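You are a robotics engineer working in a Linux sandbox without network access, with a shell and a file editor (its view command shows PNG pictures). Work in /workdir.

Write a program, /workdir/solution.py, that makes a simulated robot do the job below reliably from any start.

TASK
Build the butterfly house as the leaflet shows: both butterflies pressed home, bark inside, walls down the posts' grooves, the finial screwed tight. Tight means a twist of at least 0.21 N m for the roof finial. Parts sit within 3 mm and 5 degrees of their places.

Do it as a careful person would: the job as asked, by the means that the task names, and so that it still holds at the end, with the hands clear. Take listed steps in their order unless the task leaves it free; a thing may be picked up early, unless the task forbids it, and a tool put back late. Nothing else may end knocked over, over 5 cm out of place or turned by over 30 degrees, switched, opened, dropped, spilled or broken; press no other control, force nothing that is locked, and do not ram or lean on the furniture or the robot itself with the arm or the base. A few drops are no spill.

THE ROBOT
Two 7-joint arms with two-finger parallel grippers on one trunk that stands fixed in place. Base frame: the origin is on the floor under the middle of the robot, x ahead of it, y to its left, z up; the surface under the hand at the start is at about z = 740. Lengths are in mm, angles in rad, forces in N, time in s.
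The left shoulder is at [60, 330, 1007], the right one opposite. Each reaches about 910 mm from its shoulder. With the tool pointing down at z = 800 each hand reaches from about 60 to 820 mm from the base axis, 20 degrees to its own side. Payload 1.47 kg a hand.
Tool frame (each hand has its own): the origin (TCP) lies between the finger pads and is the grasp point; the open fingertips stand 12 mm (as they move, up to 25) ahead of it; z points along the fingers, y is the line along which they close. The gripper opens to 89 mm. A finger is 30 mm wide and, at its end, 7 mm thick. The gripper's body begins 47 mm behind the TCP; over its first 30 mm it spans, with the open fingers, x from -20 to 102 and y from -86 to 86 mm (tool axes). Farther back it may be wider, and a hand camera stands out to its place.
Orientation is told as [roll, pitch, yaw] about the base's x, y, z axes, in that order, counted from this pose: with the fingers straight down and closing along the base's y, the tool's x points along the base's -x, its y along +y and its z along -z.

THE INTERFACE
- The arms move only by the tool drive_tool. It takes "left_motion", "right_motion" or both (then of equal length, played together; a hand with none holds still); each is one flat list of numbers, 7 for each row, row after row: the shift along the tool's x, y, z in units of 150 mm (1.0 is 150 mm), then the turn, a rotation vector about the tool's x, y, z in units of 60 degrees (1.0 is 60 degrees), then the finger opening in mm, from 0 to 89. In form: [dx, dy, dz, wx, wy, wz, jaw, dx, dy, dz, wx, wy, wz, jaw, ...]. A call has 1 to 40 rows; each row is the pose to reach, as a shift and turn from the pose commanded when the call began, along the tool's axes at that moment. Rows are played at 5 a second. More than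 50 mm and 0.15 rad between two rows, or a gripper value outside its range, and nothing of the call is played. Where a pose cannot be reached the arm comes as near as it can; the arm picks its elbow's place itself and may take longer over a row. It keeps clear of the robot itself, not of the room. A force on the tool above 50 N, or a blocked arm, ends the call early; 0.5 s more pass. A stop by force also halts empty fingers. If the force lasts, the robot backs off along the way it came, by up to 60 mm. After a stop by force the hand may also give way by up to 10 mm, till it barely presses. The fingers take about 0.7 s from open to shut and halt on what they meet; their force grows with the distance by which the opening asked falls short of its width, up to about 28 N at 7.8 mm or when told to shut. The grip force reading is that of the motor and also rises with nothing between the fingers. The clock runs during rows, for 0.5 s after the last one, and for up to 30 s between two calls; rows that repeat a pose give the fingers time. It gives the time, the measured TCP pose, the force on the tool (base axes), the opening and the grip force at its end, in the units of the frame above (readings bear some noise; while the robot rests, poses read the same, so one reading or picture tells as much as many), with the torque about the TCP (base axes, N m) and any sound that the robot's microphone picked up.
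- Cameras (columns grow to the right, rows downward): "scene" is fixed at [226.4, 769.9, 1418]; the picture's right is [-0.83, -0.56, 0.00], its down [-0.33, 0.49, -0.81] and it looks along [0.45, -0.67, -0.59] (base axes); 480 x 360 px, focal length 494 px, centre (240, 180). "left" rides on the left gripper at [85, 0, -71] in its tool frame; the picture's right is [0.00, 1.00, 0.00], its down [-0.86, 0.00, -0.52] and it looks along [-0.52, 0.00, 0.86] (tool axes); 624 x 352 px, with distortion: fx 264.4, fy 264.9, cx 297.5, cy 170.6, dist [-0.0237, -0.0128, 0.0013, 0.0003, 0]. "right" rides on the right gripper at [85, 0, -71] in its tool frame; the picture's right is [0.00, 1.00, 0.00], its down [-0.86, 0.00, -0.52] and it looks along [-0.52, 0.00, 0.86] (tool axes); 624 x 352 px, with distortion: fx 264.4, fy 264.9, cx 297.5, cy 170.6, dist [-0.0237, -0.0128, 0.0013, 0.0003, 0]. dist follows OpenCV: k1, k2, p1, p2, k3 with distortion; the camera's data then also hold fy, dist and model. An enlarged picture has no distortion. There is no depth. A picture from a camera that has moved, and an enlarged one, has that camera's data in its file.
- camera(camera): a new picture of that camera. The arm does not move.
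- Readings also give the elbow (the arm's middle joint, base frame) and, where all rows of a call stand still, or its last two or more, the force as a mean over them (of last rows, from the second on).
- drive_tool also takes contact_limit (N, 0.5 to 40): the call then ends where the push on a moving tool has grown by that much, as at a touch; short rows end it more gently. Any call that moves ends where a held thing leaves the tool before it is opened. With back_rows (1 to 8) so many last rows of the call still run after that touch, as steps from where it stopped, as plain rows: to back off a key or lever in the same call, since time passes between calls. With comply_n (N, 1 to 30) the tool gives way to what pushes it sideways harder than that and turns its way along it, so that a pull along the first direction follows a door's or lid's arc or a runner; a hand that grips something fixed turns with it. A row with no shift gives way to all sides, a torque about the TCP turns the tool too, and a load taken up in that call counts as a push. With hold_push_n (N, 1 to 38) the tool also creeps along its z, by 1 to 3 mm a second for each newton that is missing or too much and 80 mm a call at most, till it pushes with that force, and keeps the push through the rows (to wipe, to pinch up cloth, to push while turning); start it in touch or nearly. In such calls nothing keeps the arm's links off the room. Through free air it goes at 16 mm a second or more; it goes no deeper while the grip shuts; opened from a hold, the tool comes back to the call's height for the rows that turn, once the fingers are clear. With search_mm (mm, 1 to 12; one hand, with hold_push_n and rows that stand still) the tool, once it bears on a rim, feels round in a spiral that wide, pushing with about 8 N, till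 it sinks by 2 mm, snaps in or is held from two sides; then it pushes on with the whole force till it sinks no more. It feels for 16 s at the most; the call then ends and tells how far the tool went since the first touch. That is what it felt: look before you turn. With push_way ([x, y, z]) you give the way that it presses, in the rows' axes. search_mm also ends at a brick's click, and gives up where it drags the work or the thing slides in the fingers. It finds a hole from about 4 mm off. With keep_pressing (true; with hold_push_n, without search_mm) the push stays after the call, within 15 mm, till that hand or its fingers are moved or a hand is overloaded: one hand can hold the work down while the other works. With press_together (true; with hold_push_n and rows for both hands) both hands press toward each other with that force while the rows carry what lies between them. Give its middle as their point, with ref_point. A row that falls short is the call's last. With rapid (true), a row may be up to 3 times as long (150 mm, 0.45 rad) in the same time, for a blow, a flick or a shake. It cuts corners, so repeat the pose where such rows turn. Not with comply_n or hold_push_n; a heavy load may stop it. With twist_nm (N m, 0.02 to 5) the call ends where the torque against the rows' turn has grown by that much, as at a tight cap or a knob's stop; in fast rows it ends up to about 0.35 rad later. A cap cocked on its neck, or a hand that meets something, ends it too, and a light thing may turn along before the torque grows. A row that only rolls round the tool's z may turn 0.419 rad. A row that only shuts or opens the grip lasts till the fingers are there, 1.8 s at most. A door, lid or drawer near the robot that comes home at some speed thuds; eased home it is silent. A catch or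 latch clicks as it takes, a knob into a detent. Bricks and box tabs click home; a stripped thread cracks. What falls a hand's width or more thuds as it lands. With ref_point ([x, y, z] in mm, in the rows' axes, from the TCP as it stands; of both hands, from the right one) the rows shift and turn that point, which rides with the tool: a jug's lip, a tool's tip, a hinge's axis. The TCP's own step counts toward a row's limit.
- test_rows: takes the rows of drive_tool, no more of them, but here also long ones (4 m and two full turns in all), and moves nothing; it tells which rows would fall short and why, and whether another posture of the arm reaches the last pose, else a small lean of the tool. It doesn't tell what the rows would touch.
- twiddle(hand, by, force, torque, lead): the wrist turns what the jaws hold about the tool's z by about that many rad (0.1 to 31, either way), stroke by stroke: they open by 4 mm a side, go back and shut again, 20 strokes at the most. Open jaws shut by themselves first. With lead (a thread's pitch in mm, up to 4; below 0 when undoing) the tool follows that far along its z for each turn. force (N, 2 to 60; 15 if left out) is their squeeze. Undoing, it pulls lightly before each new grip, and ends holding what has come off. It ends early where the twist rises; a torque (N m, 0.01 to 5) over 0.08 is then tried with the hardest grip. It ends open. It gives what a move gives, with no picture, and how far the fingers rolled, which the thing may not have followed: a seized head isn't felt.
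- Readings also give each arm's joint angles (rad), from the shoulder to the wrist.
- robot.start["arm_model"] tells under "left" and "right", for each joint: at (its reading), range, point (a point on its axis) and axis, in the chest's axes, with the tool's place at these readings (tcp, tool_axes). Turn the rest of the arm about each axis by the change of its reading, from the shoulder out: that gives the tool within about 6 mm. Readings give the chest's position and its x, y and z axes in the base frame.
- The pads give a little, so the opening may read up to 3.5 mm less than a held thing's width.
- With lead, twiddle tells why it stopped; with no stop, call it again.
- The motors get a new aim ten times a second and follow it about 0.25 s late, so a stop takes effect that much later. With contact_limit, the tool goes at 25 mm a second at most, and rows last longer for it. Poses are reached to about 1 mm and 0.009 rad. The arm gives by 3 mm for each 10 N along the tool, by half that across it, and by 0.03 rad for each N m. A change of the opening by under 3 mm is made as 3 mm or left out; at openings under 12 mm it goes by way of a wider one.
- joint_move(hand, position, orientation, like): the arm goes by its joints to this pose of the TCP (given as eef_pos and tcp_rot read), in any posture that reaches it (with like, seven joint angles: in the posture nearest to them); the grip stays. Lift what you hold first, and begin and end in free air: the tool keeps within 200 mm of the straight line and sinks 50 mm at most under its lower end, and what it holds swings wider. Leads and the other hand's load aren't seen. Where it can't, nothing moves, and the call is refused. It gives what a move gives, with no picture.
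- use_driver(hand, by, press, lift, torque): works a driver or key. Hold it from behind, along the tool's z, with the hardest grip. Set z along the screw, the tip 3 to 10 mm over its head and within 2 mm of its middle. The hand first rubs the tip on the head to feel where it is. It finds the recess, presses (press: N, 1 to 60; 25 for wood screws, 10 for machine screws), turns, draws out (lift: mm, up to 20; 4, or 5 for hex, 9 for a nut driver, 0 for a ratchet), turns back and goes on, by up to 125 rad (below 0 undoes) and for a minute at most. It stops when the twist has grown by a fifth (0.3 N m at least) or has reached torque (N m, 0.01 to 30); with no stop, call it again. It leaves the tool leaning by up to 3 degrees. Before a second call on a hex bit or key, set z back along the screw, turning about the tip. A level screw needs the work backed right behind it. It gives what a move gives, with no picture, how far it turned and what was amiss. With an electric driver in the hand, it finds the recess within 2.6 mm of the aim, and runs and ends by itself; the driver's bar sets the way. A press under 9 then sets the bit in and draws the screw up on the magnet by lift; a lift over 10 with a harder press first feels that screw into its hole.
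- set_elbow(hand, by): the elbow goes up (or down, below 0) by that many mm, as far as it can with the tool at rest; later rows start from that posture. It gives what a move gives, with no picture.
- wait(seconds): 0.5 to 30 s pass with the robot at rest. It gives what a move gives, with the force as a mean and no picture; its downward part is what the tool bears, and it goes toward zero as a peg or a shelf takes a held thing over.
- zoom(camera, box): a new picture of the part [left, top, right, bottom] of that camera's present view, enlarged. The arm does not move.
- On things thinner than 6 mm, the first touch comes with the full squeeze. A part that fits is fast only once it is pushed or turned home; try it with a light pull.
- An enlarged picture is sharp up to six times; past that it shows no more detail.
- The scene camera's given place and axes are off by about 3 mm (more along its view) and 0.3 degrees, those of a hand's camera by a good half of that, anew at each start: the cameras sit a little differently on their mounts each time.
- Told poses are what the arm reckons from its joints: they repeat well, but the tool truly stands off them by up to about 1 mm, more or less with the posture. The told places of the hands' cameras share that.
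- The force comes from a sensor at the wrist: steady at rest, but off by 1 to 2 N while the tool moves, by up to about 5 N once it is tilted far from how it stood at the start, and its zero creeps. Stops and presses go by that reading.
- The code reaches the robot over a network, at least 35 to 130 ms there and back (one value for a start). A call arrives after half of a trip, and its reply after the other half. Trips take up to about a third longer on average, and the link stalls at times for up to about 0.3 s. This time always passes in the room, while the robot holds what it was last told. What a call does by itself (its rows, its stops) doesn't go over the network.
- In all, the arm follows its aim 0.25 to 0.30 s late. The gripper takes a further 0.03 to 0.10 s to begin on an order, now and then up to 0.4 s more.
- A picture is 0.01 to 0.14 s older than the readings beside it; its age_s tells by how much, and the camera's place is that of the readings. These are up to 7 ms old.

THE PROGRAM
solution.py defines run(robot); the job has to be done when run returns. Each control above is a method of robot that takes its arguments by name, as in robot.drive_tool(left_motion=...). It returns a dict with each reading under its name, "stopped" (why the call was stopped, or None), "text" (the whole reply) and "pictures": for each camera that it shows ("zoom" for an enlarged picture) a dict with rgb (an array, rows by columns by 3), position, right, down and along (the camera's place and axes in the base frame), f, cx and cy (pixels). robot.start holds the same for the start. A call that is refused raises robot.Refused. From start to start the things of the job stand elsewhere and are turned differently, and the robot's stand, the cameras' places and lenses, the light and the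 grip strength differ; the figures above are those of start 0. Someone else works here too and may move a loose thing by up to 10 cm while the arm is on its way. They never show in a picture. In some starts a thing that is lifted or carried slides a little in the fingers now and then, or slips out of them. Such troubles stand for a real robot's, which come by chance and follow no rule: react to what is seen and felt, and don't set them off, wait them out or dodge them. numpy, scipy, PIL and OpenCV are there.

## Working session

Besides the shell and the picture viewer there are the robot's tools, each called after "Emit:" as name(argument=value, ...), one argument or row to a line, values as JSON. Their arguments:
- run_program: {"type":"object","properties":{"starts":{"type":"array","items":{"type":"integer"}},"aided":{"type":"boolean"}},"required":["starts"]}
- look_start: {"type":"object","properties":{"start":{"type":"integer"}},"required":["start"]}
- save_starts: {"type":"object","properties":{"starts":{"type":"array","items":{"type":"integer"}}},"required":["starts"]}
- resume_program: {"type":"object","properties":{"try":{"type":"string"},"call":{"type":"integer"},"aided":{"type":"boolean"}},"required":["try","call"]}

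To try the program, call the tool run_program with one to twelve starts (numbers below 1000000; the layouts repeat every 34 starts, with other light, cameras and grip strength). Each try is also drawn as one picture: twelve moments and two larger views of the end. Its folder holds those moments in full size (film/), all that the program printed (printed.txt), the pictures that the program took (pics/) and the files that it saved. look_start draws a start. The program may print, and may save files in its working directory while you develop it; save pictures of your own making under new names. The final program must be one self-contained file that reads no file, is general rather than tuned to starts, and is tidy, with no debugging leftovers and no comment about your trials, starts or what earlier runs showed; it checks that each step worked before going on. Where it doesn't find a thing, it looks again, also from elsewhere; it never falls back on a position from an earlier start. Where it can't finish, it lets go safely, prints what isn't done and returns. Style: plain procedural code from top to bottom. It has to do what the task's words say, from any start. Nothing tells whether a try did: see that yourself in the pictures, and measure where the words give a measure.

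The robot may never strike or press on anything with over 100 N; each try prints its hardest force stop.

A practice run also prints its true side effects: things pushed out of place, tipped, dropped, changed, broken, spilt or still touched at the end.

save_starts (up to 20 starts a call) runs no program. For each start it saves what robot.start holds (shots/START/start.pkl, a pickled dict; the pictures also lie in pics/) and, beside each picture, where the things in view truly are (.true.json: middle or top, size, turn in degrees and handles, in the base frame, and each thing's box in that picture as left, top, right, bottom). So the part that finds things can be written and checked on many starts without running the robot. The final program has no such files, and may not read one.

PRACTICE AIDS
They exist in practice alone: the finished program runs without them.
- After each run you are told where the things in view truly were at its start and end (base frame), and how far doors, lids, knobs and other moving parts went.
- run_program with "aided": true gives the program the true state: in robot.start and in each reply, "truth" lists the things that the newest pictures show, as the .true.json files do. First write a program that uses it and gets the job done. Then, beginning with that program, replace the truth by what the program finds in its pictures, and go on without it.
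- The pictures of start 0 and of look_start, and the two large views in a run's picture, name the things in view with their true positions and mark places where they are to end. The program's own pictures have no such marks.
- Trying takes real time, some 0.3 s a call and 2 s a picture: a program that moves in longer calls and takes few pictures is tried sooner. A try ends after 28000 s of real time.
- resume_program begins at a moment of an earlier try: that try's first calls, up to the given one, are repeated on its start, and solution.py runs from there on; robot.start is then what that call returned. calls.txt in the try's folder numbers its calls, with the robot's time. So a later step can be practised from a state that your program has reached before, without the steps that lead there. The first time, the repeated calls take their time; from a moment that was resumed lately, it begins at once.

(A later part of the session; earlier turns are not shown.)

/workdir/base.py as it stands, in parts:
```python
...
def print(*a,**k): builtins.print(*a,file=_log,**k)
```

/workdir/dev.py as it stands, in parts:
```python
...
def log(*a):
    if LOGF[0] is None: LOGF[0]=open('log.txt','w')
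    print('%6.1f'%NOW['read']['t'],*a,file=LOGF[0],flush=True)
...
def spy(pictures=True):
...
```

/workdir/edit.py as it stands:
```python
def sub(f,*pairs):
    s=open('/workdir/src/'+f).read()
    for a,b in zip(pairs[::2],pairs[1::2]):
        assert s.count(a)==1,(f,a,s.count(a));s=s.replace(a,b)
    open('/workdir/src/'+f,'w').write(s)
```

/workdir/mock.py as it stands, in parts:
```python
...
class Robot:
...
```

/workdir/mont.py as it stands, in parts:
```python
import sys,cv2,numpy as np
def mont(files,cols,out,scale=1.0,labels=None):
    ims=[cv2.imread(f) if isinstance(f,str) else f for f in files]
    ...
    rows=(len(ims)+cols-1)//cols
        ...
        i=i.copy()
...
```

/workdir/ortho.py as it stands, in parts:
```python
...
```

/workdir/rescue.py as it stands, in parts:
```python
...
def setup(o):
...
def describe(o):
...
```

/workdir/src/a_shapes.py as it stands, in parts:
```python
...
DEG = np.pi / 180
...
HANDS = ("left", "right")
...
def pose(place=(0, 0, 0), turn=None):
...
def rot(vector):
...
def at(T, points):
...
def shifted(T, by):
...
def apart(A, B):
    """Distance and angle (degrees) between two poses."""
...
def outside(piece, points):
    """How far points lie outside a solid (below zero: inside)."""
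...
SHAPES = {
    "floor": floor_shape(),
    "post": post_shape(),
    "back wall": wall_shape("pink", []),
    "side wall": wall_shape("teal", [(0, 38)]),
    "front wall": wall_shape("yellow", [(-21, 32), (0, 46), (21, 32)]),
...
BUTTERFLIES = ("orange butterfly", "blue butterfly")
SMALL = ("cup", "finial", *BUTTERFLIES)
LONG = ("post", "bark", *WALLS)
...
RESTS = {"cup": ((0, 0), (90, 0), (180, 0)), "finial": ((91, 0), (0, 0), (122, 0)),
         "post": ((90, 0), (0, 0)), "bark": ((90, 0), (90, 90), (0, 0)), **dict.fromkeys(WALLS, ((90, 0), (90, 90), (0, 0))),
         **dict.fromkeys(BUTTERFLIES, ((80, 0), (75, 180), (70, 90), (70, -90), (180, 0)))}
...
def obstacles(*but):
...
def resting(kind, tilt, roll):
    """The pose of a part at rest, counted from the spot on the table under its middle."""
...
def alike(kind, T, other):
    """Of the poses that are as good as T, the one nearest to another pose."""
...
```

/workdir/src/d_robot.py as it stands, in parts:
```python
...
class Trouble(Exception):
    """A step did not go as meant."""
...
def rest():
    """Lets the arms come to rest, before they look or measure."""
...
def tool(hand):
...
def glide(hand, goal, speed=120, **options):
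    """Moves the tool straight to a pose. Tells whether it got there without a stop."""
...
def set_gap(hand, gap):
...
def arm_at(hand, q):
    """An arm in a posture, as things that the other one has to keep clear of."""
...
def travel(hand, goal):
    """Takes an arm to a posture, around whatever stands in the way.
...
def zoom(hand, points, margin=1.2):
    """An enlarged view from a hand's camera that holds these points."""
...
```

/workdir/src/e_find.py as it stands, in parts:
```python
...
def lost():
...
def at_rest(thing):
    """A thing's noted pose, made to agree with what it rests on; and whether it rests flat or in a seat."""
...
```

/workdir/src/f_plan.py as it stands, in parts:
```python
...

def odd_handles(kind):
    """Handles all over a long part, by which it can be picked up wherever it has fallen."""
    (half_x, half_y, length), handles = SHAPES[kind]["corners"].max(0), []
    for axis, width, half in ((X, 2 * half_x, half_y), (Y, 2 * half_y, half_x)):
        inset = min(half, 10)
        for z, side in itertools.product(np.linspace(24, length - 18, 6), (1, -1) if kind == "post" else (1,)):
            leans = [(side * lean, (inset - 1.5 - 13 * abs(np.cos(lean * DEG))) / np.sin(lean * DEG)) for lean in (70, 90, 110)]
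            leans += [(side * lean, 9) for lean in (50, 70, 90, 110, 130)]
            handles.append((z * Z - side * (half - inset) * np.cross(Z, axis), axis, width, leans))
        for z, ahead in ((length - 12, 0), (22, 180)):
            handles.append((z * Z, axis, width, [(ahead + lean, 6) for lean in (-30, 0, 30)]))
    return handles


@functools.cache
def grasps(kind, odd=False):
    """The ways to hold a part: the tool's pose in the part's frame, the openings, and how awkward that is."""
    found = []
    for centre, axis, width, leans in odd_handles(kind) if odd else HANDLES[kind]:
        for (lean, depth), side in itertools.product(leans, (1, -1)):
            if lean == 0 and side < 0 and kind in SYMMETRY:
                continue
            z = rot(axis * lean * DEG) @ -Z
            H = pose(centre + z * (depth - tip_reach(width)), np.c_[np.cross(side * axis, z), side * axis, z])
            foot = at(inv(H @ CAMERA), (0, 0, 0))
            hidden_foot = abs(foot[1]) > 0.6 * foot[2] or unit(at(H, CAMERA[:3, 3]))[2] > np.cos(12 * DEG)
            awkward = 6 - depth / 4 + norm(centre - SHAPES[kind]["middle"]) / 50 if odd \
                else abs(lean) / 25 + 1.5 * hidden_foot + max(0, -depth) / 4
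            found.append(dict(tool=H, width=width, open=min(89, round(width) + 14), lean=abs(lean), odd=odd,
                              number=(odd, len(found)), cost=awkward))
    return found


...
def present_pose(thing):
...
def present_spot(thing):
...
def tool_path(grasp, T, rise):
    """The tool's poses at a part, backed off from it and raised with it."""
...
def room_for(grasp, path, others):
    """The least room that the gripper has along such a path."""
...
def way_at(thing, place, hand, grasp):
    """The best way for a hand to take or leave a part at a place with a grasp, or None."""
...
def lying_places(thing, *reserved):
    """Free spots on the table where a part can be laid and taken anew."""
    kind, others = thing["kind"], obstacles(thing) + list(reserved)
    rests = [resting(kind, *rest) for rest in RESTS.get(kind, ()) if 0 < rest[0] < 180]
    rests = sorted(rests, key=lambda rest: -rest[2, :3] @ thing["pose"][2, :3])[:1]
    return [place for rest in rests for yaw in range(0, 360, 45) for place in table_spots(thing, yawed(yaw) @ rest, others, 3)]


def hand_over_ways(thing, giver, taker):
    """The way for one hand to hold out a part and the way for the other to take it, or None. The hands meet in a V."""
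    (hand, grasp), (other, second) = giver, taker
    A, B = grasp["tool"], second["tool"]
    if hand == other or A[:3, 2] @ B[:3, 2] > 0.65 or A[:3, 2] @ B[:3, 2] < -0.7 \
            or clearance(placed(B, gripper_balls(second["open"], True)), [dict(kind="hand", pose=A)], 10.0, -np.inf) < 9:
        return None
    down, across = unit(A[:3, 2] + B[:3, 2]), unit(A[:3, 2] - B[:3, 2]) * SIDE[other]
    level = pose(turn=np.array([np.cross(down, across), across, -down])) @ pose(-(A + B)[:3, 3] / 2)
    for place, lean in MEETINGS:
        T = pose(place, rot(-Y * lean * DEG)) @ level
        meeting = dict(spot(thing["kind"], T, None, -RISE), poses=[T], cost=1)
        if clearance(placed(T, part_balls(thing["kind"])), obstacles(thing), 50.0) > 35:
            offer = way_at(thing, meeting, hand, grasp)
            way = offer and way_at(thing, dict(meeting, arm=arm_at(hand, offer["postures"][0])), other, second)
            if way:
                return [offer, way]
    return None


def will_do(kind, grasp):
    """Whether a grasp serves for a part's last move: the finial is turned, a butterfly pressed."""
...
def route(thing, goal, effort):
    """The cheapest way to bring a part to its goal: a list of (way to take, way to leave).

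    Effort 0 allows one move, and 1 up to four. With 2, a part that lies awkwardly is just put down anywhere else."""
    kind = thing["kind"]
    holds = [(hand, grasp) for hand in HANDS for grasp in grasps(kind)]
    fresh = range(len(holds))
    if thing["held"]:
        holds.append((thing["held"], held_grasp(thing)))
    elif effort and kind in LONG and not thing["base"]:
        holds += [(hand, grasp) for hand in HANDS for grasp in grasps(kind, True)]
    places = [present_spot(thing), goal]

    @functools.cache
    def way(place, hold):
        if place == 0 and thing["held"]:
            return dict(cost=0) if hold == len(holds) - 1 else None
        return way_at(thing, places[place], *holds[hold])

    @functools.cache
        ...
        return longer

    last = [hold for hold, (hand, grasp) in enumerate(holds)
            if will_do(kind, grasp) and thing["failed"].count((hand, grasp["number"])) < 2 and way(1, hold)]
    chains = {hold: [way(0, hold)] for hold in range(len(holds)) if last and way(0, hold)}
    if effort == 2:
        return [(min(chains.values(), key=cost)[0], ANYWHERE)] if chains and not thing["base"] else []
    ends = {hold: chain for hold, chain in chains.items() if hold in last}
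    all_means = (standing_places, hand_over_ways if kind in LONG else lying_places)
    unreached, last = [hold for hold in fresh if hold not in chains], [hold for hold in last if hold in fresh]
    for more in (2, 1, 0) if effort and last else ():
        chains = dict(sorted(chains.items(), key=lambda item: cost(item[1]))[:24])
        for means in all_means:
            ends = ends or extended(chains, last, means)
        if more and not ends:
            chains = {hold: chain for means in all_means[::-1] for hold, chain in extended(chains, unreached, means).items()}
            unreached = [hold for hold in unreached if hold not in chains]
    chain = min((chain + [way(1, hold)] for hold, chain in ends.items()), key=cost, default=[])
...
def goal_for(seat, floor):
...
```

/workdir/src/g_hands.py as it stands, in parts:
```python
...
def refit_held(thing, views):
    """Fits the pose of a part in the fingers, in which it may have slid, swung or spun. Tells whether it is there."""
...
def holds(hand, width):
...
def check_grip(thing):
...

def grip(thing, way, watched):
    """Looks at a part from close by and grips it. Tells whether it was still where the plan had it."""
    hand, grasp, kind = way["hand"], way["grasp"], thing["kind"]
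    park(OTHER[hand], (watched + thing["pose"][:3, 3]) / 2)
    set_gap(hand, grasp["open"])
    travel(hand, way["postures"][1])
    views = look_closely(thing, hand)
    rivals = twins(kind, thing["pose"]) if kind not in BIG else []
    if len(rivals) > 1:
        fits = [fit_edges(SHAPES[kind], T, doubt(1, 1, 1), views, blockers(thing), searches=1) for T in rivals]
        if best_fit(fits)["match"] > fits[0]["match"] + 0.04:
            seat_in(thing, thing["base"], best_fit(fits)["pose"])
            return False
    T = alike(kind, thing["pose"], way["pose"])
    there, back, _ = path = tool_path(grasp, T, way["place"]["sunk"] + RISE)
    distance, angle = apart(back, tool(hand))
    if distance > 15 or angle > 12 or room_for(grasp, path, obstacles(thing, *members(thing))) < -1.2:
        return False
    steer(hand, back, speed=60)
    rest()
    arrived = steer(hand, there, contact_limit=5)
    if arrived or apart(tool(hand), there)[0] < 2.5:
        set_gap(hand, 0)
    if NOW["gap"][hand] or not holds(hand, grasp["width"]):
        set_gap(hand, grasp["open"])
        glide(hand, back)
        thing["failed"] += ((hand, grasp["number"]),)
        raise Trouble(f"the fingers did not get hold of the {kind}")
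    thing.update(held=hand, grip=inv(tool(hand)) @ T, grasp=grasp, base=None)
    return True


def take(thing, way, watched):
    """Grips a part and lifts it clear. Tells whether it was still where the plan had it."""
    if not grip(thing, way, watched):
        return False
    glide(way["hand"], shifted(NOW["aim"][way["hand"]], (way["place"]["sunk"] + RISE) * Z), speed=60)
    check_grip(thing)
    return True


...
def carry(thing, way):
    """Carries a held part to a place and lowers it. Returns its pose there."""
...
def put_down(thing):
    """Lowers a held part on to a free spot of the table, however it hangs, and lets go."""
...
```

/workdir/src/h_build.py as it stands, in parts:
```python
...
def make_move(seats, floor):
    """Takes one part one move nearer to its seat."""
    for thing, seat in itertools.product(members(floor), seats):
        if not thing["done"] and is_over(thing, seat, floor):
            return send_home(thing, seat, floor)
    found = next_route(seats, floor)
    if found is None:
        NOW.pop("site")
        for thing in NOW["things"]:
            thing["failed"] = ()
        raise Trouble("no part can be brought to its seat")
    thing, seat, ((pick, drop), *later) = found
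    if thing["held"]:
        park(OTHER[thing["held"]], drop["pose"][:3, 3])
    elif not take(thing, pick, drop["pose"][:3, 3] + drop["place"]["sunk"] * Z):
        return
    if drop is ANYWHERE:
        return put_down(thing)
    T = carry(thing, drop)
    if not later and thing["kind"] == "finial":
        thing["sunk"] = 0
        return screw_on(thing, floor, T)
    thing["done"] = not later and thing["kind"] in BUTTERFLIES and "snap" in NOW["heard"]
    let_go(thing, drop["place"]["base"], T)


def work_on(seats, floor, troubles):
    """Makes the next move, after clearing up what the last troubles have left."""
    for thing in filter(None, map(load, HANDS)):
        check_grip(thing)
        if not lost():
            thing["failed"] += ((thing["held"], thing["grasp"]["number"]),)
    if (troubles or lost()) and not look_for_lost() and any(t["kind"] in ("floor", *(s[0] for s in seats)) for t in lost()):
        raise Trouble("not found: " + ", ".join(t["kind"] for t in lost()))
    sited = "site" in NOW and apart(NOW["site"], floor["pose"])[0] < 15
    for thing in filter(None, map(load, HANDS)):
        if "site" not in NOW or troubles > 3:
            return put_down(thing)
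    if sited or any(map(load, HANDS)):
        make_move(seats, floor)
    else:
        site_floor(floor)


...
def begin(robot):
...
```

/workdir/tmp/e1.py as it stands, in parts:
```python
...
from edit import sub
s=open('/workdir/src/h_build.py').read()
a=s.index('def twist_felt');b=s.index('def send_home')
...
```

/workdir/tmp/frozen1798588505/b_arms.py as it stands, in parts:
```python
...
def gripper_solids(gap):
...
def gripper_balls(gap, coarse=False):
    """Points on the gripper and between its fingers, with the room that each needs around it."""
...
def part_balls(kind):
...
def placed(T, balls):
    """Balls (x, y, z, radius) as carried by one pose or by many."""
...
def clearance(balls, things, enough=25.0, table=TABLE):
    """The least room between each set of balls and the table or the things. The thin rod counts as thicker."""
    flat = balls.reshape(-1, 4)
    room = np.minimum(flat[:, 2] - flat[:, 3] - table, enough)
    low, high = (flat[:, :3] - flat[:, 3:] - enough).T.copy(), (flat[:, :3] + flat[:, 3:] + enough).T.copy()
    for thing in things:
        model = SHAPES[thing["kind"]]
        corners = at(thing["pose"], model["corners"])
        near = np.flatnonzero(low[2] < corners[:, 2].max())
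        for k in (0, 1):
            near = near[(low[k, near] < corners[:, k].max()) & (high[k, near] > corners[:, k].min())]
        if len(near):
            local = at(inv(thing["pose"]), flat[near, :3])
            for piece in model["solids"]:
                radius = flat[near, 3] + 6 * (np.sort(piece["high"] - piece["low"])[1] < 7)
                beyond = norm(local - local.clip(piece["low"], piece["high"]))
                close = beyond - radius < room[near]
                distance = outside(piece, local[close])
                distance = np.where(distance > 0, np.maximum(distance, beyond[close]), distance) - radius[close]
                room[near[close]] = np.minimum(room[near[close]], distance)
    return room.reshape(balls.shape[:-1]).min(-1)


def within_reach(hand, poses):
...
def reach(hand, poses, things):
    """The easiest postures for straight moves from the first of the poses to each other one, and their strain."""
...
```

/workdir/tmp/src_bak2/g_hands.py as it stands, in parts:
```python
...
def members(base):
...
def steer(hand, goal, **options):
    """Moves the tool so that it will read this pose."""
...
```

```bash
cd /workdir && python - <<'E'
from edit import sub
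sub('g_hands.py',
'''def grip(thing, way, watched):
    """Looks at a part from close by and grips it. Tells whether it was still where the plan had it."""
''','''def close_on(thing, way, T):
    """Moves the open fingers in round a part at this pose, and shuts them."""
    hand, grasp = way["hand"], way["grasp"]
    there, back, _ = tool_path(grasp, T, 0)
    steer(hand, back, speed=60)
    rest()
    if steer(hand, there, contact_limit=5) or apart(tool(hand), there)[0] < 2.5:
        set_gap(hand, 0)
    if NOW["gap"][hand] or not holds(hand, grasp["width"]):
        set_gap(hand, grasp["open"])
        glide(hand, back)
        thing["failed"] += ((hand, grasp["number"]),)
        raise Trouble(f"the fingers did not get hold of the {thing['kind']}")
    thing.update(held=hand, grip=inv(tool(hand)) @ T, grasp=grasp, base=None)


def grip(thing, way, watched):
    """Looks at a part from close by and grips it. Tells whether it was still where the plan had it."""
''',
'''    T = alike(kind, thing["pose"], way["pose"])
    there, back, _ = path = tool_path(grasp, T, way["place"]["sunk"] + RISE)
    distance, angle = apart(back, tool(hand))
    if distance > 15 or angle > 12 or room_for(grasp, path, obstacles(thing, *members(thing))) < -1.2:
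        return False
    steer(hand, back, speed=60)
    rest()
    arrived = steer(hand, there, contact_limit=5)
    if arrived or apart(tool(hand), there)[0] < 2.5:
        set_gap(hand, 0)
    if NOW["gap"][hand] or not holds(hand, grasp["width"]):
        set_gap(hand, grasp["open"])
        glide(hand, back)
        thing["failed"] += ((hand, grasp["number"]),)
        raise Trouble(f"the fingers did not get hold of the {kind}")
    thing.update(held=hand, grip=inv(tool(hand)) @ T, grasp=grasp, base=None)
    return True
''','''    T = alike(kind, present_pose(thing), way["pose"])
    path = tool_path(grasp, T, way["place"]["sunk"] + RISE)
    distance, angle = apart(path[1], tool(hand))
    if distance > 15 or angle > 12 or room_for(grasp, path, obstacles(thing, *members(thing))) < -1.2:
        return False
    close_on(thing, way, T)
    return True
''',
'''    if not grip(thing, way, watched):
        return False
    glide(way["hand"], shifted(NOW["aim"][way["hand"]], (way["place"]["sunk"] + RISE) * Z), speed=60)
    check_grip(thing)
    return True
''','''    hand, leans = way["hand"], not at_rest(thing)[1]
    if not grip(thing, way, watched):
        return False
    glide(hand, shifted(NOW["aim"][hand], (way["place"]["sunk"] + RISE) * Z), speed=60, **dict(contact_limit=8) if leans else {})
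    check_grip(thing)
    return True


def hand_over(thing, offer, way):
    """Passes a held part to the other hand."""
    giver, taker, kind = offer["hand"], way["hand"], thing["kind"]
    travel(giver, offer["postures"][0])
    check_grip(thing)
    set_gap(taker, way["grasp"]["open"])
    travel(taker, way["postures"][1])
    check_grip(thing)
    there = refit_held(thing, [zoom(hand, at(thing["pose"], SHAPES[kind]["corners"]), 1.3) for hand in (giver, taker)])
    T = alike(kind, tool(giver) @ thing["grip"], way["pose"])
    distance, angle = apart(T, way["pose"])
    if not there or distance > 30 or angle > 15:
        raise Trouble(f"the {kind} does not sit in the fingers as it should")
    close_on(thing, way, T)
    set_gap(giver, offer["grasp"]["open"])
    glide(giver, NOW["aim"][giver] @ pose((0, 0, -BACK_OFF)), speed=60)
    check_grip(thing)
''')
sub('h_build.py',
'''        return put_down(thing)
    T = carry(thing, drop)
''','''        return put_down(thing)
    if later and "arm" in later[0][0]["place"]:
        return hand_over(thing, drop, later[0][0])
    T = carry(thing, drop)
''',
'''        if not lost():
            thing["failed"]''','''        if troubles and not lost():
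            thing["failed"]''')
E
export OMP_NUM_THREADS=1; (python rescue.py 0 2 butterfly cup finial > tmp/ra.txt & python rescue.py 1 2 butterfly cup finial > tmp/rb.txt; wait); cat tmp/ra.txt tmp/rb.txt | grep -E "NONE|effort2" | sort -k2,3 
```

```text
131 blue butterfly [613, 153, 778] tilt 93 | effort2 l90 1s
172 blue butterfly [532, -25, 751] tilt 78 | NONE 1s
191 blue butterfly [493, -280, 769] tilt 176 | NONE 1s
215 blue butterfly [508, -59, 761] tilt 99 | NONE 1s
25 blue butterfly [515, -308, 771] tilt 73 | NONE 0s
4 blue butterfly [535, 197, 769] tilt 176 | NONE 0s
46 blue butterfly [577, -215, 750] tilt 76 | NONE 1s
66 blue butterfly [433, -211, 753] tilt 71 | NONE 1s
87 blue butterfly [517, -138, 789] tilt 176 | NONE 0s
88 blue butterfly [514, -359, 753] tilt 72 | NONE 0s
109 cup [537, -78, 755] tilt 90 | NONE 4s
148 cup [562, -54, 755] tilt 90 | NONE 6s
104 finial [488, 283, 752] tilt 121 | effort2 l90 15s
103 finial [516, -79, 762] tilt 63 | NONE 3s
232 finial [549, 339, 752] tilt 121 | effort2 l110 8s
62 finial [573, -239, 754] tilt 90 | effort2 r130 10s
61 finial [589, -243, 752] tilt 121 | effort2 r110 11s
233 finial [599, 113, 754] tilt 90 | NONE 3s
20 finial [659, -46, 752] tilt 121 | effort2 r130 7s
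231 finial [741, -112, 754] tilt 90 | effort2 r90 7s
186 finial [805, -197, 754] tilt 90 | effort2 r110 7s
210 finial [850, -10, 754] tilt 90 | NONE 1s
129 orange butterfly [584, -103, 751] tilt 73 | NONE 0s
149 orange butterfly [426, -203, 754] tilt 71 | NONE 0s
2 orange butterfly [541, -147, 766] tilt 90 | NONE 0s
22 orange butterfly [546, -424, 752] tilt 73 | NONE 1s
23 orange butterfly [508, -127, 761] tilt 51 | NONE 1s
43 orange butterfly [548, -356, 752] tilt 73 | NONE 0s
44 orange butterfly [571, -38, 752] tilt 75 | NONE 1s
85 orange butterfly [581, -239, 769] tilt 177 | NONE 0s
```

```bash
cd /workdir && cat > why.py <<'E'
import dev as D,rescue as R,sys,numpy as np,collections
for i in map(int,sys.argv[1:]):
    o=R.drops[i];th,fl,seats=R.setup(o);kind=th['kind'];pl=D.present_spot(th);others=D.obstacles(th);c=collections.Counter();best=[]
    for h in D.HANDS:
        for g in D.grasps(kind)+(D.grasps(kind,True) if kind in D.LONG else []):
            for T in pl['poses']:
                if (T@g['tool'])[2,2]>.2: c['up']+=1;continue
                p=D.tool_path(g,T,45)
                if not D.within_reach(h,p): c['far']+=1;continue
                r=D.room_for(g,p,others);rt=D.room_for(g,p,[])
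                if r<=0: c['table' if rt<=0 else 'things']+=1;best.append((round(r,1),g['lean'],g['width']));continue
                c['ok' if D.reach(h,p,others) else 'arm']+=1
    last=sum(bool(D.will_do(kind,g) and D.way_at(th,D.goal_for(seats[0],fl),h,g)) for h in D.HANDS for g in D.grasps(kind))
    near=sorted((round(float(D.clearance(D.placed(th['pose'],D.part_balls(kind)),[t],99.,-np.inf))),t['kind']) for t in others)[:2]
    print(i,R.describe(o),'up',th['pose'][2,:3].round(2),dict(c),'last',last,sorted(best)[::-1][:2],near)
E
OMP_NUM_THREADS=1 python why.py 131 172 191 215 25 4 46 66 87 88 129 149 2 22 23 43 44 85 109 148 104 103 232 62 61 233 20 231 186 210
```

```text
131 blue butterfly [613, 153, 778] tilt 93 up [-0.   -1.   -0.05] {'up': 32, 'table': 14, 'things': 7, 'ok': 3, 'far': 24} last 8 [(np.float64(-2.0), 80, 47.5), (np.float64(-2.8), 100, 13.4)] [(0, 'cup'), (0, 'floor')]
172 blue butterfly [532, -25, 751] tilt 78 up [0.   0.98 0.21] {'things': 21, 'table': 23, 'up': 20, 'far': 16} last 12 [(np.float64(-2.5), 80, 47.5), (np.float64(-2.5), 80, 47.5)] [(24, 'floor'), (32, 'bark rack')]
191 blue butterfly [493, -280, 769] tilt 176 up [-0.    0.06 -1.  ] {'far': 26, 'up': 44, 'table': 9, 'things': 1} last 8 [(np.float64(-2.5), 100, 13.4), (np.float64(-2.5), 100, 13.4)] [(5, 'bark rack'), (24, 'bark')]
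215 blue butterfly [508, -59, 761] tilt 99 up [-0.   -0.99 -0.16] {'up': 32, 'far': 32, 'things': 10, 'table': 6} last 12 [(np.float64(-0.7), 100, 13.4), (np.float64(-0.7), 100, 13.4)] [(0, 'floor'), (49, 'bark rack')]
25 blue butterfly [515, -308, 771] tilt 73 up [-0.18 -0.94  0.29] {'up': 28, 'far': 30, 'table': 10, 'things': 12} last 12 [(np.float64(-0.9), 90, 14), (np.float64(-0.9), 90, 14)] [(0, 'bark'), (0, 'bark rack')]
4 blue butterfly [535, 197, 769] tilt 176 up [ 0.    0.06 -1.  ] {'table': 22, 'far': 10, 'up': 44, 'things': 4} last 4 [(np.float64(-11.5), 110, 14), (np.float64(-11.5), 110, 14)] [(17, 'floor'), (34, 'post rack')]
46 blue butterfly [577, -215, 750] tilt 76 up [ 0.   -0.97  0.24] {'up': 28, 'far': 26, 'things': 8, 'table': 18} last 12 [(np.float64(-5.2), 80, 47.5), (np.float64(-5.3), 80, 47.5)] [(9, 'roof'), (14, 'bark rack')]
66 blue butterfly [433, -211, 753] tilt 71 up [0.75 0.58 0.32] {'table': 38, 'far': 22, 'up': 20} last 8 [(np.float64(-9.7), 80, 33.5), (np.float64(-9.7), 80, 33.5)] [(1, 'bark rack'), (99, 'back wall')]
87 blue butterfly [517, -138, 789] tilt 176 up [-0.    0.06 -1.  ] {'far': 14, 'up': 44, 'table': 18, 'things': 4} last 5 [(np.float64(-5.8), 100, 13.4), (np.float64(-5.9), 100, 13.4)] [(0, 'bark rack'), (2, 'bark')]
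88 blue butterfly [514, -359, 753] tilt 72 up [-0.63  0.71  0.31] {'far': 38, 'up': 24, 'table': 18} last 5 [(np.float64(-7.3), 60, 47.5), (np.float64(-7.3), 60, 47.5)] [(21, 'bark rack'), (99, 'back wall')]
129 orange butterfly [584, -103, 751] tilt 73 up [-0.   -0.96  0.29] {'up': 28, 'table': 26, 'things': 14, 'far': 12} last 10 [(np.float64(-0.3), 90, 14), (np.float64(-0.3), 90, 14)] [(7, 'bark rack'), (10, 'roof')]
149 orange butterfly [426, -203, 754] tilt 71 up [-0.63  0.71  0.32] {'table': 50, 'up': 24, 'far': 6} last 8 [(np.float64(-6.5), 60, 47.5), (np.float64(-6.5), 60, 47.5)] [(32, 'bark rack'), (47, 'bark')]
2 orange butterfly [541, -147, 766] tilt 90 up [ 0.99 -0.13 -0.  ] {'far': 48, 'table': 22, 'up': 8, 'things': 2} last 4 [(np.float64(-5.5), 80, 33.5), (np.float64(-5.5), 80, 33.5)] [(0, 'bark rack'), (14, 'bark')]
22 orange butterfly [546, -424, 752] tilt 73 up [0.94 0.19 0.3 ] {'far': 40, 'up': 8, 'table': 30, 'things': 2} last 12 [(np.float64(-3.4), 80, 33.5), (np.float64(-3.4), 80, 33.5)] [(0, 'bark rack'), (57, 'blue butterfly')]
23 orange butterfly [508, -127, 761] tilt 51 up [0.77 0.11 0.63] {'far': 26, 'table': 26, 'things': 20, 'up': 8} last 12 [(np.float64(-9.0), 80, 33.5), (np.float64(-9.5), 80, 33.5)] [(0, 'floor'), (41, 'bark rack')]
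43 orange butterfly [548, -356, 752] tilt 73 up [0.94 0.19 0.3 ] {'far': 40, 'up': 8, 'table': 30, 'things': 2} last 12 [(np.float64(-1.8), 80, 33.5), (np.float64(-1.8), 80, 33.5)] [(2, 'bark rack'), (39, 'blue butterfly')]
44 orange butterfly [571, -38, 752] tilt 75 up [0.   0.97 0.26] {'far': 14, 'things': 20, 'table': 26, 'up': 20} last 12 [(np.float64(-2.9), 90, 14), (np.float64(-2.9), 90, 14)] [(1, 'floor'), (24, 'roof')]
85 orange butterfly [581, -239, 769] tilt 177 up [ 0.    0.05 -1.  ] {'far': 24, 'up': 44, 'table': 12} last 8 [(np.float64(-1.8), 100, 13.4), (np.float64(-1.8), 100, 13.4)] [(22, 'bark rack'), (58, 'roof')]
109 cup [537, -78, 755] tilt 90 up [-0.77  0.63  0.  ] {'far': 64, 'up': 140, 'things': 34, 'table': 102} last 6 [(np.float64(-4.0), 110, 30), (np.float64(-4.0), 110, 30)] [(2, 'orange butterfly'), (19, 'floor')]
148 cup [562, -54, 755] tilt 90 up [-0.1  1.   0. ] {'table': 101, 'up': 140, 'things': 33, 'far': 66} last 6 [(np.float64(-2.2), 110, 30), (np.float64(-2.2), 110, 30)] [(4, 'floor'), (34, 'orange butterfly')]
104 finial [488, 283, 752] tilt 121 up [-0.4  -0.75 -0.52] {'up': 160, 'table': 51, 'ok': 20, 'arm': 1, 'far': 68} last 2 [(np.float64(-1.5), 90, 28.6), (np.float64(-1.5), 90, 28.6)] [(51, 'post rack'), (99, 'back wall')]
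103 finial [516, -79, 762] tilt 63 up [0.78 0.42 0.46] {'far': 38, 'up': 120, 'things': 64, 'table': 78} last 2 [(np.float64(-1.6), 45, 28.6), (np.float64(-1.6), 45, 28.6)] [(2, 'bark rack'), (38, 'floor')]
232 finial [549, 339, 752] tilt 121 up [-0.66 -0.54 -0.52] {'up': 160, 'table': 51, 'ok': 19, 'far': 70} last 2 [(np.float64(-0.8), 60, 28.6), (np.float64(-1.5), 90, 28.6)] [(41, 'post rack'), (99, 'back wall')]
62 finial [573, -239, 754] tilt 90 up [ 0.64 -0.77 -0.  ] {'table': 106, 'up': 140, 'things': 14, 'far': 32, 'ok': 8} last 2 [(np.float64(-0.4), 70, 28.6), (np.float64(-0.4), 70, 28.6)] [(10, 'bark rack'), (99, 'back wall')]
61 finial [589, -243, 752] tilt 121 up [ 0.4  -0.75 -0.52] {'up': 160, 'table': 98, 'arm': 2, 'ok': 20, 'far': 20} last 2 [(np.float64(-1.5), 90, 28.6), (np.float64(-1.5), 90, 28.6)] [(28, 'bark rack'), (99, 'back wall')]
233 finial [599, 113, 754] tilt 90 up [ 0.88 -0.47 -0.  ] {'table': 100, 'up': 140, 'things': 24, 'far': 36} last 2 [(np.float64(-4.8), 90, 28.6), (np.float64(-4.8), 90, 28.6)] [(2, 'floor'), (20, 'post')]
20 finial [659, -46, 752] tilt 121 up [ 0.85 -0.08 -0.52] {'up': 160, 'far': 114, 'table': 6, 'things': 8, 'ok': 12} last 2 [(np.float64(-0.1), 110, 28.6), (np.float64(-0.1), 110, 28.6)] [(75, 'floor'), (88, 'orange butterfly')]
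231 finial [741, -112, 754] tilt 90 up [ 0.96 -0.29 -0.  ] {'far': 128, 'up': 140, 'table': 24, 'ok': 8} last 2 [(np.float64(-2.1), 130, 28.6), (np.float64(-2.1), 130, 28.6)] [(99, 'back wall'), (99, 'bark')]
186 finial [805, -197, 754] tilt 90 up [ 0.77 -0.64 -0.  ] {'far': 140, 'up': 140, 'ok': 2, 'table': 16, 'arm': 2} last 1 [(np.float64(-2.0), 130, 28.6), (np.float64(-2.0), 130, 28.6)] [(45, 'leaflet'), (99, 'back wall')]
210 finial [850, -10, 754] tilt 90 up [ 0.77 -0.64  0.  ] {'table': 32, 'up': 140, 'far': 126, 'things': 2} last 2 [(np.float64(-0.2), 45, 28.6), (np.float64(-0.2), 45, 28.6)] [(-1, 'leaflet'), (99, 'back wall')]
```

```bash
cd /workdir && cat > p_near.py <<'E'
import dev as D,numpy as np
from dev import *
def run(robot):
    D.spy(False);D.begin(robot)
    for name,lean,tilt,rollL,rollR in (('V90',0,45,0,0),('V90x',0,45,90,0),('V60',30,30,0,0)):
        try:
            goals={}
            for h,roll in (('left',rollL),('right',rollR)):
                R=rot(-Y*lean*DEG)@rot(X*-SIDE[h]*tilt*DEG)@DOWN
                best=None
                for r in (roll,roll+180):
                    T=pose((600,0,1090),R@rot(Z*r*DEG))@pose((0,0,-25))
                    w=reach(h,[T@pose((0,0,-110)),T],[])
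                    if w and (best is None or w[1]<best[0]): best=(w[1],T,w[0][0])
                goals[h]=best[1];set_gap(h,20);travel(h,best[2])
            steer('left',goals['left']@pose((0,0,-5)),speed=60)
            for d in (70,50,40,30,22,15,10):
                T=goals['right']@pose((0,0,-d))
                room=min(outside(s,at(inv(tool('left'))@T,gripper_balls(20)[:,:3])).min() for s in gripper_solids(20))
                if room<3: break
                ok=steer('right',T,speed=40,contact_limit=5)
                log('NOTE',name,d,'room %.0f'%room,ok,'off %.1f'%apart(tool('right'),T)[0],NOW['read']['text'][:150].replace('\n',' ') if not ok else '')
            for h in HANDS: glide(h,NOW['aim'][h]@pose((0,0,-100)))
        except Exception as e: log('NOTE',name,repr(e))
E
cat > solution.py <<'E'
import sys; sys.path.insert(0,'/workdir')
from p_near import run
E
cd tmp && OMP_NUM_THREADS=1 python -c "
import sys;sys.path.insert(0,'/workdir')
import mock,p_near
r=mock.Robot(0);r.r['text']='';p_near.run(r)"; grep NOTE log.txt
```

```text
  11.4 NOTE V90 70 room 46 True off 0.1 
  12.0 NOTE V90 50 room 26 True off 0.1 
  12.4 NOTE V90 40 room 16 True off 0.0 
  12.8 NOTE V90 30 room 6 True off 0.0 
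  21.2 NOTE V90x 70 room 54 True off 0.1 
  21.8 NOTE V90x 50 room 34 True off 0.1 
  22.2 NOTE V90x 40 room 24 True off 0.0 
  22.6 NOTE V90x 30 room 14 True off 0.0 
  22.8 NOTE V90x 22 room 6 True off 0.1 
  31.9 NOTE V60 70 room 7 True off 0.1 
  32.5 NOTE V60 50 room 5 True off 0.1 
```

Emit:
run_program(
  starts=[0],
  aided=true,
)

```text
start 0: the program ran to its end; ended at 55 s after 34 calls; force stops 0; side effects: none; picture: runs/027_start0/film.png
truly, at the start (base frame, mm): butterfly house floor middle [570.0, 90.0, 862.0], turned 115.0 degrees; grooved corner post middle [531.0, 421.0, 829.0], turned 94.0 degrees; grooved corner post middle [534.0, 371.0, 829.0], turned 94.0 degrees; grooved corner post middle [538.0, 321.0, 829.0], turned -176.0 degrees; grooved corner post middle [541.0, 271.0, 829.0], turned -176.0 degrees; plain back wall middle [828.0, 392.0, 821.0], turned -112.0 degrees; one-slot side wall middle [735.0, 429.0, 821.0], turned -112.0 degrees; one-slot side wall middle [790.0, 295.0, 821.0], turned -112.0 degrees; three-slot front wall middle [697.0, 332.0, 821.0], turned -112.0 degrees; bark strip middle [510.0, -65.0, 810.0], turned -90.0 degrees; bark strip middle [510.0, -115.0, 810.0], turned -90.0 degrees; butterfly house roof middle [773.0, -149.0, 774.0], turned -22.0 degrees; copper nectar cup middle [440.0, -141.0, 754.0], turned 152.0 degrees; roof finial middle [436.0, -60.0, 754.0], turned -103.0 degrees; orange stem butterfly middle [624.0, -358.0, 752.0], turned -104.0 degrees; blue stem butterfly middle [510.0, -359.0, 752.0], turned -152.0 degrees
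truly, at the end (base frame, mm): butterfly house floor middle [570.0, 90.0, 862.0], turned 115.0 degrees; grooved corner post middle [531.0, 421.0, 829.0], turned 94.0 degrees; grooved corner post middle [534.0, 371.0, 829.0], turned 94.0 degrees; grooved corner post middle [538.0, 321.0, 829.0], turned -176.0 degrees; grooved corner post middle [541.0, 271.0, 829.0], turned -176.0 degrees; plain back wall middle [828.0, 392.0, 821.0], turned -112.0 degrees; one-slot side wall middle [735.0, 429.0, 821.0], turned -112.0 degrees; one-slot side wall middle [790.0, 295.0, 821.0], turned -112.0 degrees; three-slot front wall middle [697.0, 332.0, 821.0], turned -112.0 degrees; bark strip middle [510.0, -65.0, 810.0], turned -90.0 degrees; bark strip middle [510.0, -115.0, 810.0], turned -90.0 degrees; butterfly house roof middle [773.0, -149.0, 774.0], turned -22.0 degrees; copper nectar cup middle [440.0, -141.0, 754.0], turned 152.0 degrees; roof finial middle [436.0, -60.0, 754.0], turned -103.0 degrees; orange stem butterfly middle [624.0, -358.0, 752.0], turned -104.0 degrees; blue stem butterfly middle [510.0, -359.0, 752.0], turned -152.0 degrees
```

```bash
cd /workdir && grep NOTE runs/027_start0/log.txt | cut -c1-260
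```

```text
  16.1 NOTE V90 70 room 46 True off 0.1 
  17.5 NOTE V90 50 room 26 True off 0.8 
  18.5 NOTE V90 40 room 16 True off 1.2 
  19.5 NOTE V90 30 room 6 True off 0.6 
  32.1 NOTE V90x 70 room 54 True off 1.1 
  33.5 NOTE V90x 50 room 34 True off 0.6 
  34.5 NOTE V90x 40 room 24 True off 0.7 
  35.5 NOTE V90x 30 room 14 True off 0.5 
  36.5 NOTE V90x 22 room 6 True off 0.9 
  50.0 NOTE V60 70 room 6 True off 0.9 
  51.3 NOTE V60 50 room 5 True off 0.3 
```

```bash
cd /workdir && python - <<'E'
from edit import sub
sub('f_plan.py',
'''def odd_handles(kind):
    """Handles all over a long part, by which it can be picked up wherever it has fallen."""
    (half_x, half_y, length), handles = SHAPES[kind]["corners"].max(0), []
    for axis, width, half in ((X, 2 * half_x, half_y), (Y, 2 * half_y, half_x)):
''','''def odd_handles(kind):
    """Further handles, by which a part can be picked up however it has fallen."""
    if kind in BUTTERFLIES:
        leans = [(75, 2.5), (90, 2.5), (90, 5), (105, 2.5), (105, 5), (120, 2), (145, 8), (165, 8)]
        return [(13 * Z, rot(Z * a * DEG) @ X, 13.4, leans) for a in range(0, 360, 30)]
    (half_x, half_y, length), handles = SHAPES[kind]["corners"].max(0), []
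    for axis, width, half in ((X, 2 * half_x, half_y), (Y, 2 * half_y, half_x)) if kind in LONG else ():
''',
'''def grasps(kind, odd=False):
    """The ways to hold a part: the tool's pose in the part's frame, the openings, and how awkward that is."""
''','''def grasps(kind, odd=False, slack=14):
    """The ways to hold a part: the tool's pose in the part's frame, the openings, and how awkward that is."""
''',
'''            found.append(dict(tool=H, width=width, open=min(89, round(width) + 14), lean=abs(lean), odd=odd,
                              number=(odd, len(found)), cost=awkward))''',
'''            found.append(dict(tool=H, width=width, open=min(89, round(width) + slack), lean=abs(lean), odd=odd,
                              number=(odd, len(found)), cost=awkward + 14 - slack))''',
'''    rests = [resting(kind, *rest) for rest in RESTS.get(kind, ()) if 0 < rest[0] < 180]
    rests = sorted(rests, key=lambda rest: -rest[2, :3] @ thing["pose"][2, :3])[:1]
''','''    rests = [resting(kind, *rest) for rest in RESTS.get(kind, ())[:2] if 0 < rest[0] < 180]
''',
'''    (hand, grasp), (other, second) = giver, taker
    A, B = grasp["tool"], second["tool"]
    if hand == other or A[:3, 2] @ B[:3, 2] > 0.65 or A[:3, 2] @ B[:3, 2] < -0.7 \\
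            or clearance(placed(B, gripper_balls(second["open"], True)), [dict(kind="hand", pose=A)], 10.0, -np.inf) < 9:
        return None
''','''    (hand, grasp), (other, second) = giver, taker
    A, B = grasp["tool"], second["tool"]
    if hand == other or not -0.85 < A[:3, 2] @ B[:3, 2] < 0.65 or any(
            clearance(placed(B, gripper_balls(gap, True)), [gripper_at(A, width)], 6.0, -np.inf) < 5
            for gap, width in ((second["open"], round(grasp["width"])), (round(second["width"]), grasp["open"]))):
        return None
''',
'''            way = offer and way_at(thing, dict(meeting, arm=arm_at(hand, offer["postures"][0])), other, second)
''','''            way = offer and way_at(thing, dict(meeting, arm=arm_at(hand, offer["postures"][0])[1:]), other, second)
''',
'''    elif effort and kind in LONG and not thing["base"]:
        holds += [(hand, grasp) for hand in HANDS for grasp in grasps(kind, True)]
''','''    elif effort and not thing["base"]:
        holds += [(hand, grasp) for hand in HANDS for sort in ((True, 14), (False, 7), (True, 7)) for grasp in grasps(kind, *sort)]
''',
'''    all_means = (standing_places, hand_over_ways if kind in LONG else lying_places)
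''','''    all_means = [standing_places] + [hand_over_ways] * (kind in LONG + BUTTERFLIES) + [lying_places] * (kind in SMALL)
''')
sub('b_arms.py',
'''        model = SHAPES[thing["kind"]]
        corners = at(thing["pose"], model["corners"])
        near = np''','''        model = thing.get("model") or SHAPES[thing["kind"]]
        corners = at(thing["pose"], model["corners"])
        near = np''',
'''@functools.cache
def gripper_balls(''','''def gripper_at(T, gap):
    """A gripper as a thing to keep clear of."""
    return dict(pose=T, model=dict(solids=gripper_solids(gap), corners=SHAPES["hand"]["corners"]))


@functools.cache
def gripper_balls(''')
E
grep -n "def resting" -A6 src/*.py; grep -n '"finial": ((91' src/a_shapes.py
export OMP_NUM_THREADS=1; (timeout 550 python rescue.py 0 2 butterfly cup finial > tmp/ra.txt & timeout 550 python rescue.py 1 2 butterfly cup finial > tmp/rb.txt; wait); cat tmp/ra.txt tmp/rb.txt | sort -k2,3 
```

```text
src/a_shapes.py:322:def resting(kind, tilt, roll):
src/a_shapes.py-323-    """The pose of a part at rest, counted from the spot on the table under its middle."""
src/a_shapes.py-324-    R = rot(X * tilt * DEG) @ rot(Z * roll * DEG)
src/a_shapes.py-325-    middle = R @ SHAPES[kind]["middle"]
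src/a_shapes.py-326-    return pose((-middle[0], -middle[1], -(SHAPES[kind]["corners"] @ R.T)[:, 2].min()), R)
src/a_shapes.py-327-
src/a_shapes.py-328-
261:RESTS = {"cup": ((0, 0), (90, 0), (180, 0)), "finial": ((91, 0), (0, 0), (122, 0)),
107 blue butterfly [496, -25, 770] tilt 76 | effort1 r80 r0 3s
130 blue butterfly [810, -347, 753] tilt 72 | effort1 r80 l0 0s
131 blue butterfly [613, 153, 778] tilt 93 | effort1 L90 >r20 1s
151 blue butterfly [491, -289, 771] tilt 78 | effort1 r80 >l0 1s
152 blue butterfly [415, 56, 769] tilt 176 | effort1 L145 >r0 5s
171 blue butterfly [735, -295, 751] tilt 78 | effort1 r20 r0 2s
172 blue butterfly [532, -25, 751] tilt 78 | effort1 R75 r40 r0 5s
191 blue butterfly [493, -280, 769] tilt 176 | effort1 R145 >l0 1s
214 blue butterfly [535, -407, 751] tilt 78 | effort1 R90 >l0 1s
215 blue butterfly [508, -59, 761] tilt 99 | effort1 L105 >r0 1s
24 blue butterfly [715, -83, 751] tilt 78 | effort1 r40 r0 1s
25 blue butterfly [515, -308, 771] tilt 73 | effort1 R75 r80 r0 1s
3 blue butterfly [512, -360, 751] tilt 78 | effort1 r20 l20 2s
4 blue butterfly [535, 197, 769] tilt 176 | effort1 R145 >l0 3s
45 blue butterfly [593, -266, 751] tilt 78 | effort1 R90 >l0 1s
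46 blue butterfly [577, -215, 750] tilt 76 | NONE 1s
66 blue butterfly [433, -211, 753] tilt 71 | effort1 L75 >r20 1s
67 blue butterfly [581, -126, 751] tilt 78 | effort1 r80 l0 2s
87 blue butterfly [517, -138, 789] tilt 176 | NONE 2s
88 blue butterfly [514, -359, 753] tilt 72 | effort1 R75 >l20 r0 r20 2s
89 blue butterfly [626, -169, 751] tilt 78 | effort1 R90 >l0 1s
42 cup [430, -231, 755] tilt 90 | effort1 r45 l0 10s
109 cup [537, -78, 755] tilt 90 | NONE 3s
148 cup [562, -54, 755] tilt 90 | NONE 5s
127 cup [579, -190, 755] tilt 90 | effort1 r90 r45 r20 10s
169 cup [579, -38, 754] tilt 0 | effort0 l0 1s
0 cup [580, -54, 755] tilt 90 | effort1 r110 r45 l0 10s
21 cup [624, -339, 754] tilt 180 | effort1 r135 l70 l45 l20 9s
108 cup [630, -342, 754] tilt 0 | effort0 r0 1s
212 cup [643, -304, 755] tilt 90 | effort1 r45 r0 7s
84 cup [662, -51, 754] tilt 0 | effort0 r20 1s
63 cup [688, -290, 754] tilt 0 | effort0 r20 1s
190 cup [797, -188, 754] tilt 0 | effort0 r20 0s
104 finial [488, 283, 752] tilt 121 | effort1 l70 l45 l0 7s
105 finial [491, 217, 760] tilt 0 | effort0 r0 1s
103 finial [516, -79, 762] tilt 63 | NONE 2s
232 finial [549, 339, 752] tilt 121 | effort1 l90 l45 l0 10s
187 finial [562, 453, 754] tilt 90 | effort1 l70 l45 l0 6s
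62 finial [573, -239, 754] tilt 90 | effort1 r90 r45 r0 10s
61 finial [589, -243, 752] tilt 121 | effort1 r90 r45 r0 8s
19 finial [593, -120, 760] tilt 0 | effort0 l0 1s
233 finial [599, 113, 754] tilt 90 | NONE 3s
126 finial [603, -143, 760] tilt 0 | effort0 r0 1s
147 finial [615, -183, 754] tilt 90 | effort1 r45 l0 4s
83 finial [621, -81, 760] tilt 0 | effort0 l0 0s
81 finial [623, -68, 754] tilt 90 | effort1 r45 l0 4s
41 finial [627, -166, 760] tilt 0 | effort1 r30 r0 4s
82 finial [650, -51, 760] tilt 0 | effort0 l0 1s
40 finial [658, -206, 760] tilt 0 | effort0 r0 1s
20 finial [659, -46, 752] tilt 121 | effort1 r130 r45 r0 7s
167 finial [661, -143, 760] tilt 0 | effort0 r0 0s
146 finial [671, -9, 760] tilt 0 | effort0 l0 0s
209 finial [703, -249, 754] tilt 90 | effort1 r45 r0 4s
208 finial [735, -356, 754] tilt 90 | effort1 r45 r0 5s
231 finial [741, -112, 754] tilt 90 | effort1 r110 l45 l0 7s
39 finial [744, -154, 754] tilt 90 | effort1 r45 r0 3s
60 finial [757, -273, 754] tilt 90 | effort1 r45 r0 4s
166 finial [778, -400, 754] tilt 90 | effort1 r70 l45 l0 14s
125 finial [786, -195, 754] tilt 90 | effort1 r45 r0 4s
186 finial [805, -197, 754] tilt 90 | effort1 r110 r45 l30 l0 10s
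210 finial [850, -10, 754] tilt 90 | effort1 l45 l0 2s
1 orange butterfly [531, -231, 772] tilt 75 | effort1 l60 l0 2s
110 orange butterfly [502, -80, 752] tilt 75 | effort1 r60 r0 1s
111 orange butterfly [496, 70, 771] tilt 73 | effort1 r80 r0 1s
128 orange butterfly [511, -176, 772] tilt 73 | effort1 r80 r0 1s
129 orange butterfly [584, -103, 751] tilt 73 | effort1 R90 >l0 1s
149 orange butterfly [426, -203, 754] tilt 71 | NONE 2s
150 orange butterfly [513, 55, 771] tilt 73 | effort1 r90 r40 r0 5s
170 orange butterfly [446, 138, 780] tilt 93 | effort1 r80 r0 2s
192 orange butterfly [549, -421, 765] tilt 98 | effort1 r80 r0 1s
193 orange butterfly [577, -379, 767] tilt 87 | effort1 r80 r0 1s
2 orange butterfly [541, -147, 766] tilt 90 | NONE 2s
213 orange butterfly [485, 59, 772] tilt 73 | effort1 r80 r0 1s
22 orange butterfly [546, -424, 752] tilt 73 | NONE 1s
23 orange butterfly [508, -127, 761] tilt 51 | NONE 1s
43 orange butterfly [548, -356, 752] tilt 73 | NONE 1s
44 orange butterfly [571, -38, 752] tilt 75 | NONE 2s
64 orange butterfly [506, -157, 772] tilt 73 | effort1 r80 l0 1s
65 orange butterfly [510, -179, 772] tilt 75 | effort1 r0 l0 3s
85 orange butterfly [581, -239, 769] tilt 177 | effort1 R145 >l0 2s
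86 orange butterfly [549, -233, 761] tilt 52 | effort1 r80 r0 1s
```

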